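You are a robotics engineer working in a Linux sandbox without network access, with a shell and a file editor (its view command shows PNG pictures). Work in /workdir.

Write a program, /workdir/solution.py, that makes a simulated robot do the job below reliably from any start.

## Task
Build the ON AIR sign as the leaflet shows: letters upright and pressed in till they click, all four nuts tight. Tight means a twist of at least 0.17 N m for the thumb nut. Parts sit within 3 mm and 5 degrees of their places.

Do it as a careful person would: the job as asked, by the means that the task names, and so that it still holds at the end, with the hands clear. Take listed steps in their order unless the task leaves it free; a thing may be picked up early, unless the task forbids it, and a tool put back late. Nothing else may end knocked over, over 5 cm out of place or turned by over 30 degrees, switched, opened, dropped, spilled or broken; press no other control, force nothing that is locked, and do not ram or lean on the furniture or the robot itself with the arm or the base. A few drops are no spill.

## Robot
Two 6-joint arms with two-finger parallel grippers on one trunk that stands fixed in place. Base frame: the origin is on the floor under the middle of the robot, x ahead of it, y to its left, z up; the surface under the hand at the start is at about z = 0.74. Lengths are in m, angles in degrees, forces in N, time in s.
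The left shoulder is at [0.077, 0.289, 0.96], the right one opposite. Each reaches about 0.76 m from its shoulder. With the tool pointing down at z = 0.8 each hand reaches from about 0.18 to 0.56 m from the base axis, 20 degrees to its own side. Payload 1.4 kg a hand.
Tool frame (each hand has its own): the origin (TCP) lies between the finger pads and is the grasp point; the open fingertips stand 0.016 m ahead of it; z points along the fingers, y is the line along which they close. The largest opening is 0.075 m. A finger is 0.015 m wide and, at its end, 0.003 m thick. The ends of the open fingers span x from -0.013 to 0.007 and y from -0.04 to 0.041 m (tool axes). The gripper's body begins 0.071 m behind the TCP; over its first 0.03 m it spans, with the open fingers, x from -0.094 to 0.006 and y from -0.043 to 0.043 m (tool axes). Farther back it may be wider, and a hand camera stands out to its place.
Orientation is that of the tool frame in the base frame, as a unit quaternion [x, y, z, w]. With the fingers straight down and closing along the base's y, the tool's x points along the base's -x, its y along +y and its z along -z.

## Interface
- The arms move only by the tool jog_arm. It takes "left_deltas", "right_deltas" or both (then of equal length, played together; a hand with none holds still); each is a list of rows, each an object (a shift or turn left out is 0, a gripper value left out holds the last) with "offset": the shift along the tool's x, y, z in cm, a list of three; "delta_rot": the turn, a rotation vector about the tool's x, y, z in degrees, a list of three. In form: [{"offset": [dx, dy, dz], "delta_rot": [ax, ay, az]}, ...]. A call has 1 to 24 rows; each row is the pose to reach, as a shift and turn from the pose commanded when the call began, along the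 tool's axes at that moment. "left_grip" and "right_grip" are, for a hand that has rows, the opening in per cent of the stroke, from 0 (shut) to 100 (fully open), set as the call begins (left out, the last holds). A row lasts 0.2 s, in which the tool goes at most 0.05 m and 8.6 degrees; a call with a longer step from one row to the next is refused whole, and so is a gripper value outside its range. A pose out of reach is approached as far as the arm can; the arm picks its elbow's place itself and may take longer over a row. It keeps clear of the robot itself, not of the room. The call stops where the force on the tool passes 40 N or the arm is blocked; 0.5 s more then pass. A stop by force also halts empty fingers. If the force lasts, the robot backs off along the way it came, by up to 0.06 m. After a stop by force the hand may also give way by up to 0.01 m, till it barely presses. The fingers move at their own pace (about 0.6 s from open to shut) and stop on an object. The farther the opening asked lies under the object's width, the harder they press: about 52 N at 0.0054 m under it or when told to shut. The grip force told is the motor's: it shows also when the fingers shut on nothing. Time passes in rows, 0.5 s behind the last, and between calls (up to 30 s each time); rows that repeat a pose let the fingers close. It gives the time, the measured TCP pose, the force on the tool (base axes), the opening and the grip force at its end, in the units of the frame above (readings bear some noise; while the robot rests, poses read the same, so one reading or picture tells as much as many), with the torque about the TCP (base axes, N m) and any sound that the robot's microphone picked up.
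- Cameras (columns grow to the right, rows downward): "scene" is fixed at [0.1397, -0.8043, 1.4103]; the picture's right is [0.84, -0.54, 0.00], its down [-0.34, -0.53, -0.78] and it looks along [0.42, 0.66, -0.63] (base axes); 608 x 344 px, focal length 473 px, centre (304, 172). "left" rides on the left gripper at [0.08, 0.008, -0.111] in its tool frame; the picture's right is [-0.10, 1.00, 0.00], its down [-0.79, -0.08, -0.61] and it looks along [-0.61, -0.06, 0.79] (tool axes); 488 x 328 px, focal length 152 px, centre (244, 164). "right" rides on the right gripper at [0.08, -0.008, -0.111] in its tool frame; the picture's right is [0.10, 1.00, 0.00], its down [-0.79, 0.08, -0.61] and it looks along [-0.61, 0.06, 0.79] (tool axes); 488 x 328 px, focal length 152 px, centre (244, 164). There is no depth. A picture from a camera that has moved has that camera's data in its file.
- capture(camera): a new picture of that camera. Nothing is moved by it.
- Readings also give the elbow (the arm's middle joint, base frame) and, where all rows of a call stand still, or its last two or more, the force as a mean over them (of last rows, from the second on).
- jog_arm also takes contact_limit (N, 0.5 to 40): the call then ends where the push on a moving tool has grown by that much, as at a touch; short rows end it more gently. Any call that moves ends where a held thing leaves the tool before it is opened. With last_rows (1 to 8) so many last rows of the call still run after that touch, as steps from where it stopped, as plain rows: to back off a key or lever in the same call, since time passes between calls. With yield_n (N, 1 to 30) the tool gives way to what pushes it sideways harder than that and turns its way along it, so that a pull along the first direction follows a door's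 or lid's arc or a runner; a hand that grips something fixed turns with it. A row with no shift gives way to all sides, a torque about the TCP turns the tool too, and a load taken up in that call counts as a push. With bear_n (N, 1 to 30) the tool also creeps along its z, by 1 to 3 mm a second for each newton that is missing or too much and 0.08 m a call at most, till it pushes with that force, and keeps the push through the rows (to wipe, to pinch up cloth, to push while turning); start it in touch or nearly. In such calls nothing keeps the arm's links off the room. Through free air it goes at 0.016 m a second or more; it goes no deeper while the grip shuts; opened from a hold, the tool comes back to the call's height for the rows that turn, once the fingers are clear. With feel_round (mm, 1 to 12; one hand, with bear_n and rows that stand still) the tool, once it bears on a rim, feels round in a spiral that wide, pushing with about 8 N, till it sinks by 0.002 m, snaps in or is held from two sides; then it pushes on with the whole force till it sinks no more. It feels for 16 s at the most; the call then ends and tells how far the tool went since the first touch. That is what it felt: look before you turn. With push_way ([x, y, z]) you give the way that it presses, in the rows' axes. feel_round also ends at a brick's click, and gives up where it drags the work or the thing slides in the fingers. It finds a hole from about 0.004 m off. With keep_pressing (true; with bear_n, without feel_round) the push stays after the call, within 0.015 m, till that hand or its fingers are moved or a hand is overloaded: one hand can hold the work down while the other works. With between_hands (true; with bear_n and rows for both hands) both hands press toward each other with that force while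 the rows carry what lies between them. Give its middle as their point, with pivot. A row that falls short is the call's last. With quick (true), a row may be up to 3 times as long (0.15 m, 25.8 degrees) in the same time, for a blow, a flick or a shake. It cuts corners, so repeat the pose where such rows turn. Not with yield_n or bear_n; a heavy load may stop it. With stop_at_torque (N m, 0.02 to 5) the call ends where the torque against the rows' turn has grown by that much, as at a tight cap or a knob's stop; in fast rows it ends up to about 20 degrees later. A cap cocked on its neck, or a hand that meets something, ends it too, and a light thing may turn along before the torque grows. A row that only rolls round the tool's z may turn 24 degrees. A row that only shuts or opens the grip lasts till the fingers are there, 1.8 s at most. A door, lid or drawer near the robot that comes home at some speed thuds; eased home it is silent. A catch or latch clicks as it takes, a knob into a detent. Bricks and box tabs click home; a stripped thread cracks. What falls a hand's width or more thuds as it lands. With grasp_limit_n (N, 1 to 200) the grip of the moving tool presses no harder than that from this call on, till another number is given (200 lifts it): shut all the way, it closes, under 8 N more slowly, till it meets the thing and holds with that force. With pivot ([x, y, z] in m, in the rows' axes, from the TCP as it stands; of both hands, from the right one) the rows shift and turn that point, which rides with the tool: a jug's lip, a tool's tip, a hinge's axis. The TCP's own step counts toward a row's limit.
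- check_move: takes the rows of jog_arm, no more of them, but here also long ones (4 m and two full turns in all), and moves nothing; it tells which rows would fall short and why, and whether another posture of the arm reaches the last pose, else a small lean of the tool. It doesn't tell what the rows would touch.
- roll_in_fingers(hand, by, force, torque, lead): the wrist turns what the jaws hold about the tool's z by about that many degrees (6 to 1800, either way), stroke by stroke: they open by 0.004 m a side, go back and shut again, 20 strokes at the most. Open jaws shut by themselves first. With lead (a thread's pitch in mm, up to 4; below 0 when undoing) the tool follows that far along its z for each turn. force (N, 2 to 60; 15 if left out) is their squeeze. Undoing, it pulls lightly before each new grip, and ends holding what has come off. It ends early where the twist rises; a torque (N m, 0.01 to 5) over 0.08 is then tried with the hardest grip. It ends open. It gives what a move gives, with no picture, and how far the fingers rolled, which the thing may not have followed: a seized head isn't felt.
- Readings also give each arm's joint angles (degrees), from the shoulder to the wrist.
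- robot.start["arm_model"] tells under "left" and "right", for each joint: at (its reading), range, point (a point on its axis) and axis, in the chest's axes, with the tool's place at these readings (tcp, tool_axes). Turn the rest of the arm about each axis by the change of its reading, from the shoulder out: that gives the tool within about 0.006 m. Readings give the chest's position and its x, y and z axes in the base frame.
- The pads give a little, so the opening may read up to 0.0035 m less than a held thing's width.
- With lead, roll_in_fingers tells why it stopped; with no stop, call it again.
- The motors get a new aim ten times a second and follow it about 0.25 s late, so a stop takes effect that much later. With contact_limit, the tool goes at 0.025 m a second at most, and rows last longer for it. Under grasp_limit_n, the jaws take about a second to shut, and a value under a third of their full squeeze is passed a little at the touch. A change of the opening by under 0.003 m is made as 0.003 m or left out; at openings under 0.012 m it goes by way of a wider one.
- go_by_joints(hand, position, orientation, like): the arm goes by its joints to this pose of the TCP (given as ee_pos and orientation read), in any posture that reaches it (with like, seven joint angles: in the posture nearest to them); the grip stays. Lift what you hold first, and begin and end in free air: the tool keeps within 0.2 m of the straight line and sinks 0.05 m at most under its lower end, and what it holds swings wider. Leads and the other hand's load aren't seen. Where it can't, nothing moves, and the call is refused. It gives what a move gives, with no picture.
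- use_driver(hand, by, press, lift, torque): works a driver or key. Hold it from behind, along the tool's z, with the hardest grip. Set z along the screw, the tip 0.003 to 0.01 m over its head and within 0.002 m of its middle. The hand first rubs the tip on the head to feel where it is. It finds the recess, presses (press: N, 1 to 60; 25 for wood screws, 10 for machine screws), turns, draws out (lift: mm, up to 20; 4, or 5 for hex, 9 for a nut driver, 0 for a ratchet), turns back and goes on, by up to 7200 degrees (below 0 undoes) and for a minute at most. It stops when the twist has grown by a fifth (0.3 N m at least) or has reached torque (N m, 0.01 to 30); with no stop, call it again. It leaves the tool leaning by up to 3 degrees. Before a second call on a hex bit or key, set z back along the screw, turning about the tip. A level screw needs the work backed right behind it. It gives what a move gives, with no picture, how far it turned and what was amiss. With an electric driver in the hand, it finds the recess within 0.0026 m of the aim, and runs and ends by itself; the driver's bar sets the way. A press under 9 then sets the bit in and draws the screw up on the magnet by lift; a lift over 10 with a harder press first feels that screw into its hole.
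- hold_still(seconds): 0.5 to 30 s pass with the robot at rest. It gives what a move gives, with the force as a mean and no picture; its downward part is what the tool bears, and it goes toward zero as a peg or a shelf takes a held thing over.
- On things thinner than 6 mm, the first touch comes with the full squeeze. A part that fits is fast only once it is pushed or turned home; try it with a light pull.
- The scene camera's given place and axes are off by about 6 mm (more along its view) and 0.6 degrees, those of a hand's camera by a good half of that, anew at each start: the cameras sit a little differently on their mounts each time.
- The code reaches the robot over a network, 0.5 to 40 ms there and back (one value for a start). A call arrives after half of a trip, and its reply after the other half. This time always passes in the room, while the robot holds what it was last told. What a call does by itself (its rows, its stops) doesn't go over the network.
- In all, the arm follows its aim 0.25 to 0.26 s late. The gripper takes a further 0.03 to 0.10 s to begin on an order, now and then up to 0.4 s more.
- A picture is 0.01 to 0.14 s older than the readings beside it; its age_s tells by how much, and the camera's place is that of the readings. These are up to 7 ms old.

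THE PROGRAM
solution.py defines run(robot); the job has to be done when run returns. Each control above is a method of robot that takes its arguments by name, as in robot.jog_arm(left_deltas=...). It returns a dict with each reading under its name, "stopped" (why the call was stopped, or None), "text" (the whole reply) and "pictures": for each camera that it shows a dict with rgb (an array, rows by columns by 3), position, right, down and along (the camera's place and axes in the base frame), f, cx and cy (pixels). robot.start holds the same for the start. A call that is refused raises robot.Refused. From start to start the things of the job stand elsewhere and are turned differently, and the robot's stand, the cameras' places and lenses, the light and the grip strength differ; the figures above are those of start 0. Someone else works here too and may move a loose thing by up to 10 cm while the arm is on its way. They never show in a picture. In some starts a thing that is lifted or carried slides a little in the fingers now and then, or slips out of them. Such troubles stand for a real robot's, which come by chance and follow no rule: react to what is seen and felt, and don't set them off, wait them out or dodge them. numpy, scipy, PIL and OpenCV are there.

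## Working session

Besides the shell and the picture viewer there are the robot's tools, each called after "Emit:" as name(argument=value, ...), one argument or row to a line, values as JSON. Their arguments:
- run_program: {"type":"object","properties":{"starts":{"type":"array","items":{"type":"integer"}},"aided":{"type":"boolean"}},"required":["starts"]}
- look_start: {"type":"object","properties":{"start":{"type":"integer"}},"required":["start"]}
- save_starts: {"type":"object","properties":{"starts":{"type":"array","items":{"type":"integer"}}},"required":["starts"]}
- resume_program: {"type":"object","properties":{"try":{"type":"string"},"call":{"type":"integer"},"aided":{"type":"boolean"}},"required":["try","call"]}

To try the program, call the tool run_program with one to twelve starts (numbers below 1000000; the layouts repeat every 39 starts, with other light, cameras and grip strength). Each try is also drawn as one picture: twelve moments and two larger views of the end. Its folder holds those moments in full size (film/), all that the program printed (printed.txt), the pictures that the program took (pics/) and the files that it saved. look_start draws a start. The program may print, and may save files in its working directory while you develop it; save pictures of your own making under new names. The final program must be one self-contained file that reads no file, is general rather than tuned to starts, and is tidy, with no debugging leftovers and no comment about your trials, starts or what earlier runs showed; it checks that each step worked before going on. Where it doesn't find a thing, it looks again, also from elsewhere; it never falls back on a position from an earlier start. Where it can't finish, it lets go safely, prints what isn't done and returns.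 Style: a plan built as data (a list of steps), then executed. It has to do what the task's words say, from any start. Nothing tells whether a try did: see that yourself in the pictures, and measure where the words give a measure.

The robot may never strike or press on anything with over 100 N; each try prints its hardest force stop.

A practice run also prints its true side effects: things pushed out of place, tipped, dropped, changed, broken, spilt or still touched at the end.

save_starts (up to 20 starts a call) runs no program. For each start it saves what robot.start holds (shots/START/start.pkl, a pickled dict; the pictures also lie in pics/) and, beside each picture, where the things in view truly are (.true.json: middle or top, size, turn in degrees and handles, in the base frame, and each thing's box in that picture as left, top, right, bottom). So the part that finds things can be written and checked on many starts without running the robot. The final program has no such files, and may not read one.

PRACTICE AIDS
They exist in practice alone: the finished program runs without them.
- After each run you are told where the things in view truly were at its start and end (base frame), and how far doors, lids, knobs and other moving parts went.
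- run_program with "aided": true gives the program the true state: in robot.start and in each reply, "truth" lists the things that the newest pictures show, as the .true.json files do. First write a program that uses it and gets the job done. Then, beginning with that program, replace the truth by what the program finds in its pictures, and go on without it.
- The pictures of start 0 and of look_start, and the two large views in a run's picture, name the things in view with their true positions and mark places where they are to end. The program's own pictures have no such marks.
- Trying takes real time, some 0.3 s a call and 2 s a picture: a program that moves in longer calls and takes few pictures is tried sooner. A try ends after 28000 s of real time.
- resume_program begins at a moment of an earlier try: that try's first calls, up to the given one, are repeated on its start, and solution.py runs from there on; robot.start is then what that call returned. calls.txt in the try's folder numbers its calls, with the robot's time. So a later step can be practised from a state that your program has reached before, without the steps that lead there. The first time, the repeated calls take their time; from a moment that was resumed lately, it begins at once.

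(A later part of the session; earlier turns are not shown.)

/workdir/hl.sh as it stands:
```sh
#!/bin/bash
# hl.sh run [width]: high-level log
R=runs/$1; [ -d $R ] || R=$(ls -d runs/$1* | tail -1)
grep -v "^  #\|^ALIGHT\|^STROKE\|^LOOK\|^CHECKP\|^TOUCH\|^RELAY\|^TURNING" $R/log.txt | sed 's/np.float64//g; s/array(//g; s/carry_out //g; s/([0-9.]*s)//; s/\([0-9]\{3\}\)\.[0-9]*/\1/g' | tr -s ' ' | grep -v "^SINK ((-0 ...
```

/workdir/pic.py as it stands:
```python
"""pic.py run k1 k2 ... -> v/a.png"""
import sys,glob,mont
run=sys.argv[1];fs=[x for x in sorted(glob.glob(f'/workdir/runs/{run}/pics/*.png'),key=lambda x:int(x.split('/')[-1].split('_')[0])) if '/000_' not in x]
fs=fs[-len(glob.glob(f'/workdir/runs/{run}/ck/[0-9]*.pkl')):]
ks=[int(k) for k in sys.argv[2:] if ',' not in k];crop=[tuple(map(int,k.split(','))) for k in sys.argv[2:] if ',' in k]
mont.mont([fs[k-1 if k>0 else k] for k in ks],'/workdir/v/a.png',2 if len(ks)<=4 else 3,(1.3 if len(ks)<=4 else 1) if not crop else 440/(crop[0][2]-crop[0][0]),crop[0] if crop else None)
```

Emit:
run_program(
  starts=[142,145,146,147,157,169,166,173,139,144,151,160],
)

```text
start 142: the program ran to its end; ended at 2849 s after 1533 calls; force stops 0; side effects: none; picture: runs/086_start142/film.png
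truly, at the start (base frame, m): sign case middle [0.456, -0.107, 0.768], turned 92.0 degrees; spacer sleeve middle [0.357, -0.139, 0.75], turned -7.0 degrees; spacer sleeve middle [0.613, -0.438, 0.75], turned -97.0 degrees; spacer sleeve middle [0.362, -0.445, 0.75], turned 135.0 degrees; spacer sleeve middle [0.701, -0.292, 0.75], turned -170.0 degrees; clear cover middle [0.6, -0.074, 0.802], turned -88.0 degrees; red letter tile middle [0.544, 0.291, 0.749], turned 133.0 degrees; orange letter tile middle [0.49, 0.207, 0.749], turned 2.0 degrees; yellow letter tile middle [0.71, -0.033, 0.749], turned -30.0 degrees; green letter tile middle [0.343, 0.024, 0.749], turned -48.0 degrees; blue letter tile middle [0.375, 0.144, 0.749], turned -111.0 degrees; thumb nut middle [0.559, -0.462, 0.747], turned -110.0 degrees; thumb nut middle [0.404, -0.4, 0.747], turned 125.0 degrees; thumb nut middle [0.67, 0.1, 0.747], turned 154.0 degrees; thumb nut middle [0.569, -0.395, 0.747], turned -92.0 degrees; cover stand middle [0.6, -0.074, 0.752], turned -88.0 degrees
truly, at the end (base frame, m): sign case middle [0.451, -0.102, 0.768], turned 90.0 degrees; spacer sleeve middle [0.416, -0.264, 0.771], turned -35.0 degrees; spacer sleeve middle [0.414, 0.06, 0.771], turned 80.0 degrees; spacer sleeve middle [0.488, -0.264, 0.771], turned 160.0 degrees; spacer sleeve middle [0.486, 0.06, 0.771], turned -178.0 degrees; clear cover middle [0.451, -0.102, 0.783], turned -90.0 degrees; red letter tile middle [0.452, -0.218, 0.766], turned -89.0 degrees; orange letter tile middle [0.452, -0.166, 0.766], turned 90.0 degrees; yellow letter tile middle [0.451, -0.09, 0.766], turned 90.0 degrees; green letter tile middle [0.451, -0.038, 0.766], turned -90.0 degrees; blue letter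 tile middle [0.451, 0.014, 0.766], turned 91.0 degrees; thumb nut middle [0.415, 0.059, 0.793], turned -54.0 degrees; thumb nut middle [0.416, -0.265, 0.793], turned 124.0 degrees; thumb nut middle [0.487, 0.06, 0.793], turned 21.0 degrees; thumb nut middle [0.488, -0.264, 0.793], turned 3.0 degrees
Setback (press in the letter O): the O is not where it was
Setback (put a sleeve on stud 2): a finger came down on something beside the sleeve
Setback (lay the cover over the studs): the cover is not where it was
Setback (lay the cover over the studs): the cover has been moved
Setback (lay the cover over the studs): the cover has been moved
Setback (tighten a nut on stud 4): the fingers do not come round the nut
The sign is built.

start 145: the program ran to its end; ended at 2003 s after 1022 calls; force stops 0; side effects: none; picture: runs/086_start145/film.png
truly, at the start (base frame, m): sign case middle [0.397, -0.146, 0.768], turned -94.0 degrees; spacer sleeve middle [0.573, -0.193, 0.75], turned 96.0 degrees; spacer sleeve middle [0.569, -0.521, 0.75], turned 85.0 degrees; spacer sleeve middle [0.299, -0.196, 0.75], turned -26.0 degrees; spacer sleeve middle [0.453, -0.402, 0.75], turned 69.0 degrees; clear cover middle [0.531, -0.041, 0.802], turned -89.0 degrees; red letter tile middle [0.249, 0.222, 0.749], turned -89.0 degrees; orange letter tile middle [0.254, -0.107, 0.749], turned -7.0 degrees; yellow letter tile middle [0.278, 0.03, 0.749], turned -99.0 degrees; green letter tile middle [0.431, 0.118, 0.749], turned -56.0 degrees; blue letter tile middle [0.257, 0.112, 0.749], turned 27.0 degrees; thumb nut middle [0.589, -0.265, 0.747], turned -9.0 degrees; thumb nut middle [0.501, -0.306, 0.747], turned -178.0 degrees; thumb nut middle [0.303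, -0.396, 0.747], turned -122.0 degrees; thumb nut middle [0.241, -0.395, 0.747], turned 42.0 degrees; cover stand middle [0.531, -0.041, 0.752], turned -89.0 degrees
truly, at the end (base frame, m): sign case middle [0.397, -0.145, 0.768], turned -94.0 degrees; spacer sleeve middle [0.373, 0.019, 0.771], turned 15.0 degrees; spacer sleeve middle [0.444, 0.014, 0.771], turned -145.0 degrees; clear cover middle [0.396, -0.144, 0.783], turned -94.0 degrees; red letter tile middle [0.405, -0.029, 0.766], turned -94.0 degrees; orange letter tile middle [0.401, -0.081, 0.766], turned 86.0 degrees; yellow letter tile middle [0.396, -0.157, 0.766], turned -94.0 degrees; green letter tile middle [0.392, -0.209, 0.766], turned 86.0 degrees; blue letter tile middle [0.388, -0.261, 0.766], turned -94.0 degrees; thumb nut middle [0.349, -0.304, 0.793], turned -38.0 degrees; thumb nut middle [0.445, 0.014, 0.793], turned 102.0 degrees; thumb nut middle [0.373, 0.019, 0.793], turned -66.0 degrees; thumb nut middle [0.421, -0.309, 0.793], turned 89.0 degrees
The sign is built.

start 146: the program ran to its end; ended at 2286 s after 1172 calls; force stops 0; side effects: none; picture: runs/086_start146/film.png
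truly, at the start (base frame, m): sign case middle [0.405, 0.0, 0.768], turned -90.0 degrees; spacer sleeve middle [0.27, -0.078, 0.75], turned -158.0 degrees; spacer sleeve middle [0.379, -0.232, 0.75], turned -77.0 degrees; spacer sleeve middle [0.261, -0.129, 0.75], turned 103.0 degrees; spacer sleeve middle [0.319, -0.218, 0.75], turned 20.0 degrees; clear cover middle [0.535, 0.083, 0.802], turned -91.0 degrees; red letter tile middle [0.299, 0.155, 0.749], turned 35.0 degrees; orange letter tile middle [0.616, 0.109, 0.749], turned -133.0 degrees; yellow letter tile middle [0.254, 0.353, 0.749], turned -103.0 degrees; green letter tile middle [0.254, 0.048, 0.749], turned -76.0 degrees; blue letter tile middle [0.63, 0.313, 0.749], turned 19.0 degrees; thumb nut middle [0.334, -0.287, 0.747], turned 36.0 degrees; thumb nut middle [0.57, -0.229, 0.747], turned 17.0 degrees; thumb nut middle [0.456, -0.393, 0.747], turned -129.0 degrees; thumb nut middle [0.256, -0.187, 0.747], turned 133.0 degrees; cover stand middle [0.535, 0.083, 0.752], turned -91.0 degrees
truly, at the end (base frame, m): sign case middle [0.405, 0.0, 0.768], turned -90.0 degrees; spacer sleeve middle [0.441, 0.163, 0.771], turned -174.0 degrees; spacer sleeve middle [0.37, -0.162, 0.771], turned -93.0 degrees; spacer sleeve middle [0.369, 0.163, 0.771], turned -158.0 degrees; spacer sleeve middle [0.441, -0.161, 0.771], turned 5.0 degrees; clear cover middle [0.405, 0.001, 0.783], turned -90.0 degrees; red letter tile middle [0.405, 0.116, 0.766], turned 90.0 degrees; orange letter tile middle [0.405, 0.064, 0.766], turned -89.0 degrees; yellow letter tile middle [0.405, -0.012, 0.766], turned -90.0 degrees; green letter tile middle [0.406, -0.064, 0.766], turned -90.0 degrees; blue letter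 tile middle [0.406, -0.116, 0.766], turned -90.0 degrees; thumb nut middle [0.37, -0.162, 0.793], turned 47.0 degrees; thumb nut middle [0.369, 0.162, 0.793], turned -42.0 degrees; thumb nut middle [0.442, -0.161, 0.793], turned -117.0 degrees; thumb nut middle [0.441, 0.163, 0.793], turned 55.0 degrees
Setback (press in the letter I): the I is not where it was
Setback (press in the letter R): the R cannot be taken so
Setback (tighten a nut on stud 2): the arm was stopped on its way: stopped in row 7 (right hand): the held thing left the tool; the commanded pose is now the measured one
The sign is built.

start 147: the program ran to its end; ended at 2915 s after 1518 calls; force stops 0; side effects: none; picture: runs/086_start147/film.png
truly, at the start (base frame, m): sign case middle [0.468, 0.024, 0.768], turned -87.0 degrees; spacer sleeve middle [0.478, -0.204, 0.75], turned 38.0 degrees; spacer sleeve middle [0.543, -0.202, 0.75], turned -119.0 degrees; spacer sleeve middle [0.542, -0.287, 0.75], turned -44.0 degrees; spacer sleeve middle [0.347, -0.291, 0.75], turned -81.0 degrees; clear cover middle [0.575, 0.007, 0.802], turned -90.0 degrees; red letter tile middle [0.374, 0.264, 0.749], turned -100.0 degrees; orange letter tile middle [0.325, -0.043, 0.749], turned -64.0 degrees; yellow letter tile middle [0.661, 0.035, 0.749], turned 142.0 degrees; green letter tile middle [0.415, 0.439, 0.749], turned -91.0 degrees; blue letter tile middle [0.728, 0.245, 0.749], turned -124.0 degrees; thumb nut middle [0.296, -0.126, 0.747], turned 148.0 degrees; thumb nut middle [0.298, -0.211, 0.747], turned -54.0 degrees; thumb nut middle [0.587, -0.255, 0.747], turned -103.0 degrees; thumb nut middle [0.625, -0.125, 0.747], turned 11.0 degrees; cover stand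 middle [0.575, 0.007, 0.752], turned -90.0 degrees
truly, at the end (base frame, m): sign case middle [0.468, 0.024, 0.768], turned -87.0 degrees; spacer sleeve middle [0.426, 0.184, 0.771], turned 114.0 degrees; spacer sleeve middle [0.496, 0.187, 0.771], turned -65.0 degrees; spacer sleeve middle [0.439, -0.14, 0.771], turned -26.0 degrees; spacer sleeve middle [0.511, -0.136, 0.771], turned -58.0 degrees; clear cover middle [0.467, 0.024, 0.783], turned -87.0 degrees; red letter tile middle [0.463, 0.14, 0.766], turned -87.0 degrees; orange letter tile middle [0.465, 0.088, 0.766], turned -87.0 degrees; yellow letter tile middle [0.469, 0.012, 0.766], turned -87.0 degrees; green letter tile middle [0.471, -0.04, 0.766], turned 93.0 degrees; blue letter tile middle [0.473, -0.092, 0.766], turned -87.0 degrees; thumb nut middle [0.497, 0.187, 0.793], turned -107.0 degrees; thumb nut middle [0.425, 0.184, 0.793], turned 137.0 degrees; thumb nut middle [0.511, -0.136, 0.793], turned 14.0 degrees; thumb nut middle [0.439, -0.14, 0.793], turned 157.0 degrees
Setback (find the case and the parts): the case is not to be seen
Setback (find the case and the parts): the case is not to be seen
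Setback (find the case and the parts): the case is not to be seen
Setback (press in the letter A): no A can be reached
Setback (press in the letter A): the A has not clicked
Setback (press in the letter A): the A is not in the fingers
Setback (press in the letter I): the I has not clicked
The sign is built.

start 157: the program ran to its end; ended at 2071 s after 1021 calls; force stops 0; side effects: none; picture: runs/086_start157/film.png
truly, at the start (base frame, m): sign case middle [0.38, 0.078, 0.768], turned 91.0 degrees; spacer sleeve middle [0.544, -0.006, 0.75], turned -109.0 degrees; spacer sleeve middle [0.39, -0.141, 0.75], turned -105.0 degrees; spacer sleeve middle [0.685, -0.145, 0.75], turned -55.0 degrees; spacer sleeve middle [0.239, -0.2, 0.75], turned -16.0 degrees; clear cover middle [0.495, 0.132, 0.802], turned -86.0 degrees; red letter tile middle [0.364, 0.367, 0.749], turned 157.0 degrees; orange letter tile middle [0.475, 0.523, 0.749], turned 161.0 degrees; yellow letter tile middle [0.269, 0.441, 0.749], turned -160.0 degrees; green letter tile middle [0.6, 0.241, 0.749], turned 173.0 degrees; blue letter tile middle [0.58, 0.34, 0.749], turned 37.0 degrees; thumb nut middle [0.55, -0.052, 0.747], turned -67.0 degrees; thumb nut middle [0.296, -0.331, 0.747], turned -96.0 degrees; thumb nut middle [0.496, -0.161, 0.747], turned -159.0 degrees; thumb nut middle [0.389, -0.2, 0.747], turned -60.0 degrees; cover stand middle [0.495, 0.132, 0.752], turned -86.0 degrees
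truly, at the end (base frame, m): sign case middle [0.379, 0.079, 0.768], turned 91.0 degrees; spacer sleeve middle [0.411, 0.242, 0.771], turned 51.0 degrees; spacer sleeve middle [0.347, -0.084, 0.771], turned -116.0 degrees; spacer sleeve middle [0.339, 0.24, 0.771], turned 37.0 degrees; spacer sleeve middle [0.418, -0.083, 0.771], turned -2.0 degrees; clear cover middle [0.378, 0.079, 0.783], turned -89.0 degrees; red letter tile middle [0.382, -0.037, 0.766], turned 91.0 degrees; orange letter tile middle [0.381, 0.015, 0.766], turned 91.0 degrees; yellow letter tile middle [0.379, 0.091, 0.766], turned 91.0 degrees; green letter tile middle [0.378, 0.143, 0.766], turned -89.0 degrees; blue letter tile middle [0.377, 0.195, 0.766], turned 91.0 degrees; thumb nut middle [0.34, 0.24, 0.793], turned 4.0 degrees; thumb nut middle [0.419, -0.082, 0.793], turned -78.0 degrees; thumb nut middle [0.412, 0.242, 0.793], turned -51.0 degrees; thumb nut middle [0.347, -0.084, 0.793], turned -56.0 degrees; cover stand middle [0.472, 0.132, 0.752], turned -87.0 degrees
Setback (press in the letter O): the O is not where it was
The sign is built.

start 169: the program ran to its end; ended at 2166 s after 1148 calls; force stops 0; side effects: none; picture: runs/086_start169/film.png
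truly, at the start (base frame, m): sign case middle [0.521, -0.105, 0.768], turned -90.0 degrees; spacer sleeve middle [0.515, -0.525, 0.75], turned -71.0 degrees; spacer sleeve middle [0.362, -0.525, 0.75], turned -145.0 degrees; spacer sleeve middle [0.373, -0.162, 0.75], turned 170.0 degrees; spacer sleeve middle [0.416, -0.24, 0.75], turned 140.0 degrees; clear cover middle [0.634, -0.113, 0.802], turned -91.0 degrees; red letter tile middle [0.345, 0.118, 0.749], turned 7.0 degrees; orange letter tile middle [0.717, 0.037, 0.749], turned 107.0 degrees; yellow letter tile middle [0.405, -0.035, 0.749], turned -7.0 degrees; green letter tile middle [0.43, 0.209, 0.749], turned 60.0 degrees; blue letter tile middle [0.526, 0.214, 0.749], turned -34.0 degrees; thumb nut middle [0.4, -0.337, 0.747], turned 6.0 degrees; thumb nut middle [0.547, -0.413, 0.747], turned -32.0 degrees; thumb nut middle [0.718, -0.06, 0.747], turned 52.0 degrees; thumb nut middle [0.414, -0.395, 0.747], turned -136.0 degrees; cover stand middle [0.634, -0.113, 0.752], turned -91.0 degrees
truly, at the end (base frame, m): sign case middle [0.521, -0.106, 0.768], turned -91.0 degrees; spacer sleeve middle [0.559, 0.056, 0.771], turned -158.0 degrees; spacer sleeve middle [0.487, 0.057, 0.771], turned 111.0 degrees; clear cover middle [0.522, -0.107, 0.783], turned -91.0 degrees; red letter tile middle [0.523, 0.01, 0.766], turned 89.0 degrees; orange letter tile middle [0.522, -0.042, 0.766], turned -91.0 degrees; yellow letter tile middle [0.521, -0.118, 0.766], turned -91.0 degrees; green letter tile middle [0.52, -0.17, 0.766], turned 89.0 degrees; blue letter tile middle [0.52, -0.222, 0.766], turned -90.0 degrees; thumb nut middle [0.559, 0.056, 0.793], turned 127.0 degrees; thumb nut middle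 [0.555, -0.268, 0.793], turned 156.0 degrees; thumb nut middle [0.483, -0.267, 0.793], turned -43.0 degrees; thumb nut middle [0.487, 0.057, 0.793], turned 4.0 degrees
The sign is built.

start 166: the program ran to its end; ended at 843 s after 427 calls; force stops 0; side effects: none; picture: runs/086_start166/film.png
truly, at the start (base frame, m): sign case middle [0.461, 0.003, 0.768], turned -90.0 degrees; spacer sleeve middle [0.27, -0.216, 0.75], turned 38.0 degrees; spacer sleeve middle [0.307, -0.101, 0.75], turned 123.0 degrees; spacer sleeve middle [0.419, -0.367, 0.75], turned -140.0 degrees; spacer sleeve middle [0.329, -0.211, 0.75], turned -134.0 degrees; clear cover middle [0.565, 0.013, 0.802], turned -87.0 degrees; red letter tile middle [0.307, 0.221, 0.749], turned 64.0 degrees; orange letter tile middle [0.298, 0.357, 0.749], turned -18.0 degrees; yellow letter tile middle [0.785, 0.125, 0.749], turned 101.0 degrees; green letter tile middle [0.323, -0.002, 0.749], turned 140.0 degrees; blue letter tile middle [0.376, 0.449, 0.749], turned 40.0 degrees; thumb nut middle [0.63, -0.114, 0.747], turned -2.0 degrees; thumb nut middle [0.318, -0.266, 0.747], turned 125.0 degrees; thumb nut middle [0.513, -0.425, 0.747], turned -43.0 degrees; thumb nut middle [0.453, -0.268, 0.747], turned 10.0 degrees; cover stand middle [0.565, 0.013, 0.752], turned -87.0 degrees
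truly, at the end (base frame, m): sign case middle [0.461, 0.003, 0.768], turned -90.0 degrees; spacer sleeve middle [0.27, -0.216, 0.75], turned 38.0 degrees; spacer sleeve middle [0.307, -0.101, 0.75], turned 123.0 degrees; spacer sleeve middle [0.419, -0.367, 0.75], turned -140.0 degrees; spacer sleeve middle [0.329, -0.211, 0.75], turned -134.0 degrees; clear cover middle [0.565, 0.013, 0.802], turned -87.0 degrees; red letter tile middle [0.461, 0.119, 0.766], turned -90.0 degrees; orange letter tile middle [0.461, 0.067, 0.766], turned -90.0 degrees; yellow letter tile middle [0.773, 0.192, 0.749], turned -57.0 degrees; green letter tile middle [0.323, -0.002, 0.749], turned 140.0 degrees; blue letter tile middle [0.376, 0.449, 0.749], turned 40.0 degrees; thumb nut middle [0.63, -0.114, 0.747], turned -2.0 degrees; thumb nut middle [0.318, -0.266, 0.747], turned 125.0 degrees; thumb nut middle [0.513, -0.425, 0.747], turned -43.0 degrees; thumb nut middle [0.453, -0.268, 0.747], turned 10.0 degrees
Setback (press in the letter A): no A is to be seen
Setback (press in the letter A): no A is to be seen
Setback (press in the letter A): the fallen A is not where it was
Setback (press in the letter A): no A is to be seen
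Setback (press in the letter A): no A is to be seen
Setback (press in the letter A): no A is to be seen
Setback (press in the letter A): no A is to be seen
Setback (press in the letter A): no A is to be seen
Setback (press in the letter A): no A is to be seen
Setback (press in the letter A): no A is to be seen
Setback (press in the letter A): the fallen A is not where it was
Setback (press in the letter A): no A is to be seen
Not done: press in the letter A; press in the letter I; press in the letter R; put a sleeve on stud 1; put a sleeve on stud 2; put a sleeve on stud 3; put a sleeve on stud 4; lay the cover over the studs; tighten a nut on stud 1; tighten a nut on stud 2; tighten a nut on stud 3; tighten a nut on stud 4; leave the cover's stand where it stood

start 173: the program ran to its end; ended at 2105 s after 1092 calls; force stops 0; side effects: none; picture: runs/086_start173/film.png
truly, at the start (base frame, m): sign case middle [0.495, 0.094, 0.768], turned -90.0 degrees; spacer sleeve middle [0.392, -0.185, 0.75], turned 152.0 degrees; spacer sleeve middle [0.491, -0.365, 0.75], turned -93.0 degrees; spacer sleeve middle [0.574, -0.18, 0.75], turned -125.0 degrees; clear cover middle [0.601, 0.102, 0.802], turned -87.0 degrees; red letter tile middle [0.358, 0.514, 0.749], turned 147.0 degrees; orange letter tile middle [0.566, 0.391, 0.749], turned 77.0 degrees; yellow letter tile middle [0.454, 0.359, 0.749], turned 89.0 degrees; green letter tile middle [0.718, 0.294, 0.749], turned 127.0 degrees; blue letter tile middle [0.363, 0.089, 0.749], turned 75.0 degrees; thumb nut middle [0.346, -0.162, 0.747], turned -146.0 degrees; thumb nut middle [0.358, -0.086, 0.747], turned 175.0 degrees; thumb nut middle [0.715, 0.121, 0.747], turned 95.0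 degrees; thumb nut middle [0.496, -0.163, 0.747], turned -146.0 degrees; cover stand middle [0.601, 0.102, 0.752], turned -87.0 degrees
truly, at the end (base frame, m): sign case middle [0.493, 0.094, 0.768], turned -91.0 degrees; spacer sleeve middle [0.46, 0.256, 0.771], turned -133.0 degrees; spacer sleeve middle [0.53, 0.255, 0.771], turned -129.0 degrees; spacer sleeve middle [0.529, -0.069, 0.771], turned -156.0 degrees; spacer sleeve middle [0.455, -0.068, 0.771], turned -16.0 degrees; clear cover middle [0.494, 0.095, 0.783], turned -91.0 degrees; red letter tile middle [0.494, 0.21, 0.766], turned 90.0 degrees; orange letter tile middle [0.494, 0.158, 0.766], turned -90.0 degrees; yellow letter tile middle [0.493, 0.082, 0.766], turned -90.0 degrees; green letter tile middle [0.493, 0.03, 0.766], turned 90.0 degrees; blue letter tile middle [0.492, -0.022, 0.766], turned -90.0 degrees; thumb nut middle [0.531, 0.256, 0.793], turned -141.0 degrees; thumb nut middle [0.456, -0.068, 0.793], turned 47.0 degrees; thumb nut middle [0.528, -0.068, 0.793], turned -41.0 degrees
The sign is built.

start 139: the program ran to its end; ended at 1914 s after 970 calls; force stops 0; side effects: none; picture: runs/086_start139/film.png
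truly, at the start (base frame, m): sign case middle [0.397, 0.036, 0.768], turned -86.0 degrees; spacer sleeve middle [0.602, -0.304, 0.75], turned -89.0 degrees; spacer sleeve middle [0.252, -0.259, 0.75], turned 53.0 degrees; spacer sleeve middle [0.3, -0.093, 0.75], turned 154.0 degrees; spacer sleeve middle [0.28, -0.148, 0.75], turned -146.0 degrees; clear cover middle [0.518, -0.011, 0.802], turned -90.0 degrees; red letter tile middle [0.621, 0.295, 0.749], turned -157.0 degrees; orange letter tile middle [0.672, 0.088, 0.749], turned 162.0 degrees; yellow letter tile middle [0.489, 0.426, 0.749], turned 98.0 degrees; green letter tile middle [0.332, 0.42, 0.749], turned -160.0 degrees; blue letter tile middle [0.258, 0.098, 0.749], turned -22.0 degrees; thumb nut middle [0.321, -0.237, 0.747], turned -158.0 degrees; thumb nut middle [0.46, -0.251, 0.747], turned -138.0 degrees; thumb nut middle [0.575, -0.231, 0.747], turned 92.0 degrees; thumb nut middle [0.587, -0.123, 0.747], turned -90.0 degrees; cover stand middle [0.518, -0.011, 0.752], turned -90.0 degrees
truly, at the end (base frame, m): sign case middle [0.398, 0.037, 0.768], turned -87.0 degrees; spacer sleeve middle [0.372, -0.127, 0.771], turned -56.0 degrees; spacer sleeve middle [0.444, -0.122, 0.771], turned 74.0 degrees; spacer sleeve middle [0.425, 0.201, 0.771], turned -142.0 degrees; spacer sleeve middle [0.353, 0.197, 0.771], turned 171.0 degrees; clear cover middle [0.4, 0.037, 0.783], turned -87.0 degrees; red letter tile middle [0.392, 0.153, 0.766], turned 93.0 degrees; orange letter tile middle [0.395, 0.101, 0.766], turned 94.0 degrees; yellow letter tile middle [0.399, 0.025, 0.766], turned -87.0 degrees; green letter tile middle [0.402, -0.027, 0.766], turned 94.0 degrees; blue letter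 tile middle [0.405, -0.079, 0.766], turned -86.0 degrees; thumb nut middle [0.353, 0.197, 0.793], turned -84.0 degrees; thumb nut middle [0.444, -0.123, 0.793], turned -138.0 degrees; thumb nut middle [0.372, -0.127, 0.793], turned -160.0 degrees; thumb nut middle [0.425, 0.201, 0.793], turned -2.0 degrees
The sign is built.

start 144: the program ran to its end; ended at 1957 s after 990 calls; force stops 0; side effects: none; picture: runs/086_start144/film.png
truly, at the start (base frame, m): sign case middle [0.367, -0.071, 0.768], turned -90.0 degrees; spacer sleeve middle [0.515, -0.233, 0.75], turned 10.0 degrees; spacer sleeve middle [0.304, -0.287, 0.75], turned -121.0 degrees; spacer sleeve middle [0.4, -0.428, 0.75], turned 0.0 degrees; spacer sleeve middle [0.268, -0.34, 0.75], turned 142.0 degrees; clear cover middle [0.499, -0.012, 0.802], turned -88.0 degrees; red letter tile middle [0.378, 0.413, 0.749], turned 106.0 degrees; orange letter tile middle [0.578, 0.12, 0.749], turned -12.0 degrees; yellow letter tile middle [0.403, 0.277, 0.749], turned 89.0 degrees; green letter tile middle [0.24, 0.181, 0.749], turned -24.0 degrees; blue letter tile middle [0.314, 0.315, 0.749], turned -2.0 degrees; thumb nut middle [0.246, -0.238, 0.747], turned -124.0 degrees; thumb nut middle [0.345, -0.369, 0.747], turned 157.0 degrees; thumb nut middle [0.504, -0.486, 0.747], turned -121.0 degrees; thumb nut middle [0.4, -0.348, 0.747], turned 10.0 degrees; cover stand middle [0.499, -0.012, 0.752], turned -88.0 degrees
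truly, at the end (base frame, m): sign case middle [0.369, -0.072, 0.768], turned -90.0 degrees; spacer sleeve middle [0.332, -0.234, 0.771], turned 53.0 degrees; spacer sleeve middle [0.335, 0.09, 0.771], turned -117.0 degrees; spacer sleeve middle [0.407, 0.09, 0.771], turned 86.0 degrees; spacer sleeve middle [0.403, -0.234, 0.771], turned 142.0 degrees; clear cover middle [0.369, -0.072, 0.783], turned -91.0 degrees; red letter tile middle [0.37, 0.044, 0.766], turned 89.0 degrees; orange letter tile middle [0.37, -0.008, 0.766], turned -90.0 degrees; yellow letter tile middle [0.369, -0.084, 0.766], turned -91.0 degrees; green letter tile middle [0.368, -0.136, 0.766], turned 90.0 degrees; blue letter tile middle [0.368, -0.188, 0.766], turned -90.0 degrees; thumb nut middle [0.404, -0.234, 0.793], turned 167.0 degrees; thumb nut middle [0.406, 0.09, 0.793], turned 78.0 degrees; thumb nut middle [0.332, -0.233, 0.793], turned -35.0 degrees; thumb nut middle [0.334, 0.091, 0.793], turned -6.0 degrees
The sign is built.

start 151: the program ran to its end; ended at 1968 s after 1010 calls; force stops 0; side effects: none; picture: runs/086_start151/film.png
truly, at the start (base frame, m): sign case middle [0.384, 0.079, 0.768], turned 81.0 degrees; spacer sleeve middle [0.301, -0.186, 0.75], turned 78.0 degrees; spacer sleeve middle [0.383, -0.356, 0.75], turned 96.0 degrees; spacer sleeve middle [0.228, -0.396, 0.75], turned -86.0 degrees; spacer sleeve middle [0.49, -0.252, 0.75], turned 178.0 degrees; clear cover middle [0.515, 0.046, 0.802], turned -88.0 degrees; red letter tile middle [0.626, 0.242, 0.749], turned -119.0 degrees; orange letter tile middle [0.541, 0.382, 0.749], turned -83.0 degrees; yellow letter tile middle [0.598, 0.075, 0.749], turned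 -144.0 degrees; green letter tile middle [0.261, 0.427, 0.749], turned 69.0 degrees; blue letter tile middle [0.318, 0.324, 0.749], turned 80.0 degrees; thumb nut middle [0.472, -0.295, 0.747], turned 125.0 degrees; thumb nut middle [0.568, -0.177, 0.747], turned 72.0 degrees; thumb nut middle [0.633, -0.272, 0.747], turned 120.0 degrees; thumb nut middle [0.307, -0.14, 0.747], turned 55.0 degrees; cover stand middle [0.515, 0.046, 0.752], turned -88.0 degrees
truly, at the end (base frame, m): sign case middle [0.383, 0.08, 0.768], turned 81.0 degrees; spacer sleeve middle [0.374, 0.245, 0.771], turned 130.0 degrees; spacer sleeve middle [0.322, -0.074, 0.771], turned 98.0 degrees; spacer sleeve middle [0.444, 0.234, 0.771], turned 10.0 degrees; spacer sleeve middle [0.392, -0.086, 0.771], turned 169.0 degrees; clear cover middle [0.383, 0.08, 0.783], turned -99.0 degrees; red letter tile middle [0.364, -0.035, 0.766], turned -99.0 degrees; orange letter tile middle [0.373, 0.016, 0.766], turned 81.0 degrees; yellow letter tile middle [0.385, 0.091, 0.766], turned 81.0 degrees; green letter tile middle [0.393, 0.143, 0.766], turned -100.0 degrees; blue letter tile middle [0.402, 0.194, 0.766], turned 81.0 degrees; thumb nut middle [0.321, -0.074, 0.793], turned 138.0 degrees; thumb nut middle [0.374, 0.245, 0.793], turned -171.0 degrees; thumb nut middle [0.445, 0.234, 0.793], turned -126.0 degrees; thumb nut middle [0.392, -0.086, 0.793], turned 68.0 degrees
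The sign is built.

start 160: the program ran to its end; ended at 2154 s after 1112 calls; force stops 0; side effects: none; picture: runs/086_start160/film.png
truly, at the start (base frame, m): sign case middle [0.37, 0.048, 0.768], turned -90.0 degrees; spacer sleeve middle [0.569, -0.164, 0.75], turned -127.0 degrees; spacer sleeve middle [0.24, -0.082, 0.75], turned -135.0 degrees; spacer sleeve middle [0.554, -0.11, 0.75], turned 138.0 degrees; spacer sleeve middle [0.489, -0.334, 0.75], turned -36.0 degrees; clear cover middle [0.481, 0.023, 0.802], turned -88.0 degrees; red letter tile middle [0.284, 0.444, 0.749], turned 63.0 degrees; orange letter tile middle [0.226, 0.134, 0.749], turned -59.0 degrees; yellow letter tile middle [0.584, 0.132, 0.749], turned 50.0 degrees; green letter tile middle [0.401, 0.443, 0.749], turned -87.0 degrees; blue letter tile middle [0.274, 0.284, 0.749], turned 135.0 degrees; thumb nut middle [0.466, -0.208, 0.747], turned -131.0 degrees; thumb nut middle [0.609, -0.119, 0.747], turned -109.0 degrees; thumb nut middle [0.302, -0.238, 0.747], turned 102.0 degrees; thumb nut middle [0.388, -0.248, 0.747], turned 20.0 degrees; cover stand middle [0.481, 0.023, 0.752], turned -88.0 degrees
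truly, at the end (base frame, m): sign case middle [0.369, 0.048, 0.768], turned -90.0 degrees; spacer sleeve middle [0.334, -0.114, 0.771], turned -25.0 degrees; spacer sleeve middle [0.404, 0.211, 0.771], turned -156.0 degrees; spacer sleeve middle [0.333, 0.211, 0.771], turned -28.0 degrees; spacer sleeve middle [0.405, -0.113, 0.771], turned 55.0 degrees; clear cover middle [0.368, 0.049, 0.783], turned -90.0 degrees; red letter tile middle [0.369, 0.164, 0.766], turned -90.0 degrees; orange letter tile middle [0.369, 0.112, 0.766], turned -90.0 degrees; yellow letter tile middle [0.369, 0.036, 0.766], turned -89.0 degrees; green letter tile middle [0.369, -0.016, 0.766], turned 90.0 degrees; blue letter tile middle [0.369, -0.068, 0.766], turned -89.0 degrees; thumb nut middle [0.332, 0.21, 0.793], turned -12.0 degrees; thumb nut middle [0.404, 0.21, 0.793], turned 49.0 degrees; thumb nut middle [0.405, -0.114, 0.793], turned 99.0 degrees; thumb nut middle [0.333, -0.114, 0.793], turned 18.0 degrees
Setback (tighten a nut on stud 1): the arm was stopped on its way: stopped in row 20 (right hand): the held thing left the tool; the commanded pose is now the measured one
The sign is built.
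```

```bash
cd /workdir; ./hl.sh 086_start166 330 | sed -n 1,24p; grep -n "^def find_tiles" -B2 -A48 src/b_vision*.py | cut -d- -f3-; grep -n "^class Plan" -A32 src/b_vision*.py | cut -d- -f3-
```

```text
=====STEP 0 find the case and the parts cpu 0 real 0 sim 0.0
=====STEP 1 press in the letter O cpu 43 real 267 sim 64.2
TAKE ('left', 'O', 0, [319, 218, 743]), 'lean 0') 
PICK ('left', 'O', 0, 0.052, [ 0.96, 0.12, -0.52, -0.05, 0.09, 0.07])) 
LOWER [-0.14 -0.63 1.08 -0.74 0.21 0.02] 
=====STEP 2 press in the letter N cpu 47 real 361 sim 155
TAKE ('left', 'N', 0, [314 , 355, 742]), 'lean 0') 
PICK ('left', 'N', 0, 0.052, [ 1.73, 0.08, 0.81, 0.11, 0.17, -0.37])) 
LOWER [ 0.46 -1.28 3.82 -0.17 0.29 0.01] 
=====STEP 3 press in the letter A cpu 50 real 426 sim 208
DRAG_WAY ('A', [0.8 , 0.12]), (18.5), 'left', 'tilt 56', [-57.4 , 138])) 
SETBACK no A is to be seen < fit_letter fetch sure_parts
RECOVERED [('I', [334, -5], 5), ('R', [396, 446], 3), ('nut', [460, -273], 5), ('nut', [642, -122], 5), ('sleeve', [316, -104], 6), ('sleeve', [278, -218], 3), ('sleeve', [337, -215], 2), ('sleeve', [425, -373], 4), ('nut', [325, -270], 2), ('nut', [520, -432], 2)]
SETBACK no A is to be seen < fit_letter fetch sure_parts
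RECOVERED [('I', [334, -5], 7), ('R', [396, 447], 4), ('nut', [461, -274], 4), ('nut', [641, -120], 4), ('sleeve', [317, -104], 6), ('sleeve', [278, -218], 4), ('sleeve', [338, -215], 5), ('sleeve', [426, -373], 4), ('nut', [325, -270], 5), ('nut', [519, -434], 4), ('A', [605, -124], 2)]
SETBACK the fallen A is not where it was < fit_letter fetch salvage g inspect
RECOVERED [('I', [334, -5], 7), ('R', [396, 445], 3), ('nut', [462, -275], 4), ('nut', [641, -122], 5), ('sleeve', [317, -104], 7), ('sleeve', [279, -218], 3), ('sleeve', [339, -215], 4), ('sleeve', [425, -372], 4), ('nut', [325, -270], 3), ('nut', [519, -434], 4)]
SETBACK no A is to be seen < fit_letter fetch sure_parts
RECOVERED [('I', [336, -6], 4), ('R', [396, 445], 4), ('nut', [461, -272], 6), ('nut', [640, -122], 6), ('sleeve', [318, -105], 5), ('sleeve', [279, -220], 5), ('sleeve', [339, -216], 5), ('sleeve', [427, -371], 4), ('nut', [326, -271], 4), ('nut', [519, -434], 4)]
SETBACK no A is to be seen < fit_letter fetch sure_parts
RECOVERED [('I', [335, -5], 6), ('R', [396, 447], 3), ('nut', [462, -275], 7), ('nut', [642, -122], 5), ('sleeve', [317, -104], 6), ('sleeve', [279, -219], 4), ('sleeve', [339, -215], 5), ('sleeve', [426, -373], 4), ('nut', [326, -271], 4), ('nut', [519, -434], 3)]
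SETBACK no A is to be seen < fit_letter fetch sure_parts
RECOVERED [('I', [334, -5], 4), ('R', [397, 445], 2), ('nut', [461, -274], 4), ('nut', [641, -121], 5), ('sleeve', [317, -104], 7), ('sleeve', [277, -219], 4), ('sleeve', [338, -215], 6), ('sleeve', [426, -373], 4), ('nut', [326, -271], 4), ('nut', [519, -434], 4)]
SETBACK no A is to be seen < fit_letter fetch sure_parts


src/b_vision.py:439:def find_tiles(view, letters, hidden, astray=False):
    """The tiles of these letters clear of `hidden`, as (letter, pose) pairs: those that lie flat on the
    table, or those astray, which may lie higher and aslant."""
    level, covariance = (0.015, spread(0.015, 12)) if astray else (0.0, spread((0.004, 0.004, 0.001), (0.3, 0.3, 8)))
    plan, found = Plan(view, TABLE + level + TUBE_HEIGHT, 0.002), []
    rgb, disc = plan.draw(view.rgb), np.hypot(*stencil(0.024, plan.cell)) < 0.024
    hue, vivid = hue_of(rgb), view.sees(plan.pixels, hidden) & (np.ptp(rgb, axis=2) > 0.16)
    dark = mean_under((rgb.min(axis=2) < 0.42).astype(np.float32), disc)
    for letter in letters:
        own = vivid & (np.abs(wrapped(hue - hue_of(LETTER_COLOURS[letter]))) < (40 if letter in "IR" else 16))
        share = cv2.GaussianBlur(mean_under(own.astype(np.float32), disc), (0, 0), 2)
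        around = mean_under(own.astype(np.float32), np.abs(np.hypot(*stencil(0.05, plan.cell)) - 0.042) < 0.007)
        colour = np.pad(plan.draw(view.colour(LETTER_COLOURS[letter])), 20)
        for row, column in peaks((share - 2 * around) * (dark > 0.25), 0.08, 12, 4):
            matches = np.array([cv2.matchTemplate(colour[row + 3:row + 38, column + 3:column + 38],
                                                  letter_stencil(letter, plan.cell, yaw), cv2.TM_CCOEFF_NORMED)
                                for yaw in range(0, 360, 10)])
            turns, down, across = np.unravel_index(matches.argmax(), matches.shape)
            guess = shift(z=level) @ plan.pose((row + down - 5, column + across - 5), 10 * turns)
            pose = fit_tile(view, letter, guess, covariance, hidden) if matches.max() > 0.5 and view.sharpness(place_of(guess)) > 0.22 else None
            if pose is not None:
                found.append((letter, pose))
                break
    return found


def find_rings(view, kind, hidden, expected=()):
    """The rings of a kind that stand on the table clear of `hidden`, as (kind, pose) pairs. `expected` are
    the poses at which some were last seen."""
    ring, found = RINGS[kind], []
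    plan = Plan(view, TABLE + ring.height, 0.0015, (TABLE_EDGE - 0.02, -0.68), (0.86, 0.68))
    radius = np.hypot(*stencil(0.024, plan.cell))
    bright = mean_under((plan.draw(view.rgb).min(axis=2) > 0.4) + np.float32(0.5) * ~plan.seen, radius > 0.016)
    clear, light, near = view.sees(plan.pixels, hidden), plan.draw(view.grey), np.hypot(*stencil(0.009, plan.cell))
    sectors = [(near > 0.005) & (near < 0.009) & (stencil(0.009, plan.cell, yaw)[0] > 0.005) for yaw in range(0, 360, 60)]
    bored = np.min([mean_under(light, sector) for sector in sectors], axis=0) - mean_under(light, near < 0.002)
    if kind == "nut":
        brass = plan.draw(view.colour(BRASS)).clip(0, 0.5)
        brassy = mean_under(brass, (radius > ring.bore) & (radius < ring.radius)) - mean_under(brass, radius > 0.018)
        spots = np.vstack([peaks(bored * clear * (brassy > 0.05), 0.05, 8, 10), peaks(brassy * clear, 0.1, 8, 20)])
    else:
        spots = peaks(bored * clear, 0.03, 8, 30)
    guesses = [(plan.pose(index), False) for index in spots if bright[tuple(index)] > 0.25] + [(pose, True) for pose in expected]
    for pose, known in guesses:
        rim = view.project(carry(pose, circle(ring.radius + 0.003, ring.height, 8)))
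        fresh = all(flat_gap(pose, other) > 1.5 * ring.radius for _, other in found)
        if fresh and view.sharpness(place_of(pose)) > (0.4 if known else 0.22) and view.sees(rim, 0 * hidden).all():
            painting = fit_ring(view, kind, pose, (0.003, 0.003, 1e-5), hidden)
            if is_ring(kind, painting, known) and all(flat_gap(painting.pose, other) > 1.5 * ring.radius for _, other in found):
src/b_vision.py:366:class Plan:
    """A view redrawn from above, at a height or at those that a function gives; rows run along x and columns along y."""

    def __init__(self, view, z, cell, low=(0.12, -0.72), high=(0.88, 0.72)):
        self.view, self.cell, self.low = view, cell, np.array(low)
        x, y = np.meshgrid(*(np.arange(a, b, cell, np.float32) for a, b in zip(low, high)), indexing="ij")
        self.points = np.dstack([x, y, z(np.dstack([x, y])) if callable(z) else np.full_like(x, z)])
        self.pixels = view.project(self.points).astype(np.float32)
        self.seen = view.sees(self.pixels, view.gripper)

    def draw(self, image):
        return cv2.remap(image, self.pixels, None, cv2.INTER_LINEAR, borderMode=cv2.BORDER_REPLICATE)

    def pose(self, index, yaw=0.0):
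        """The pose on the table under a cell."""
        return shift(*(self.low + self.cell * np.array(index)), TABLE) @ turn(Z, yaw)


def stencil(reach, cell, yaw=0.0):
    """The cells of a square round a thing's middle, as x and y in the thing's turned frame."""
    steps = np.arange(-round(reach / cell), round(reach / cell) + 1) * cell
    x, y = np.meshgrid(steps, steps, indexing="ij")
    c, s = np.cos(np.radians(yaw)), np.sin(np.radians(yaw))
    return c * x + s * y, c * y - s * x


def mean_under(image, mask):
    """The mean of an image under a mask, for every place of the mask."""
    return cv2.filter2D(image, -1, (mask / mask.sum()).astype(np.float32), borderType=cv2.BORDER_CONSTANT)


def find_case(view, doubt, letters=""):
    """Searches a picture for the case, a dark oblong with bright table round it. `doubt` is how far
```

```bash
cd /workdir && python3 pic.py 086_start166 2 3 4 -10 -11 -9 2>&1 | tail -1
```

```text
(no output)
```

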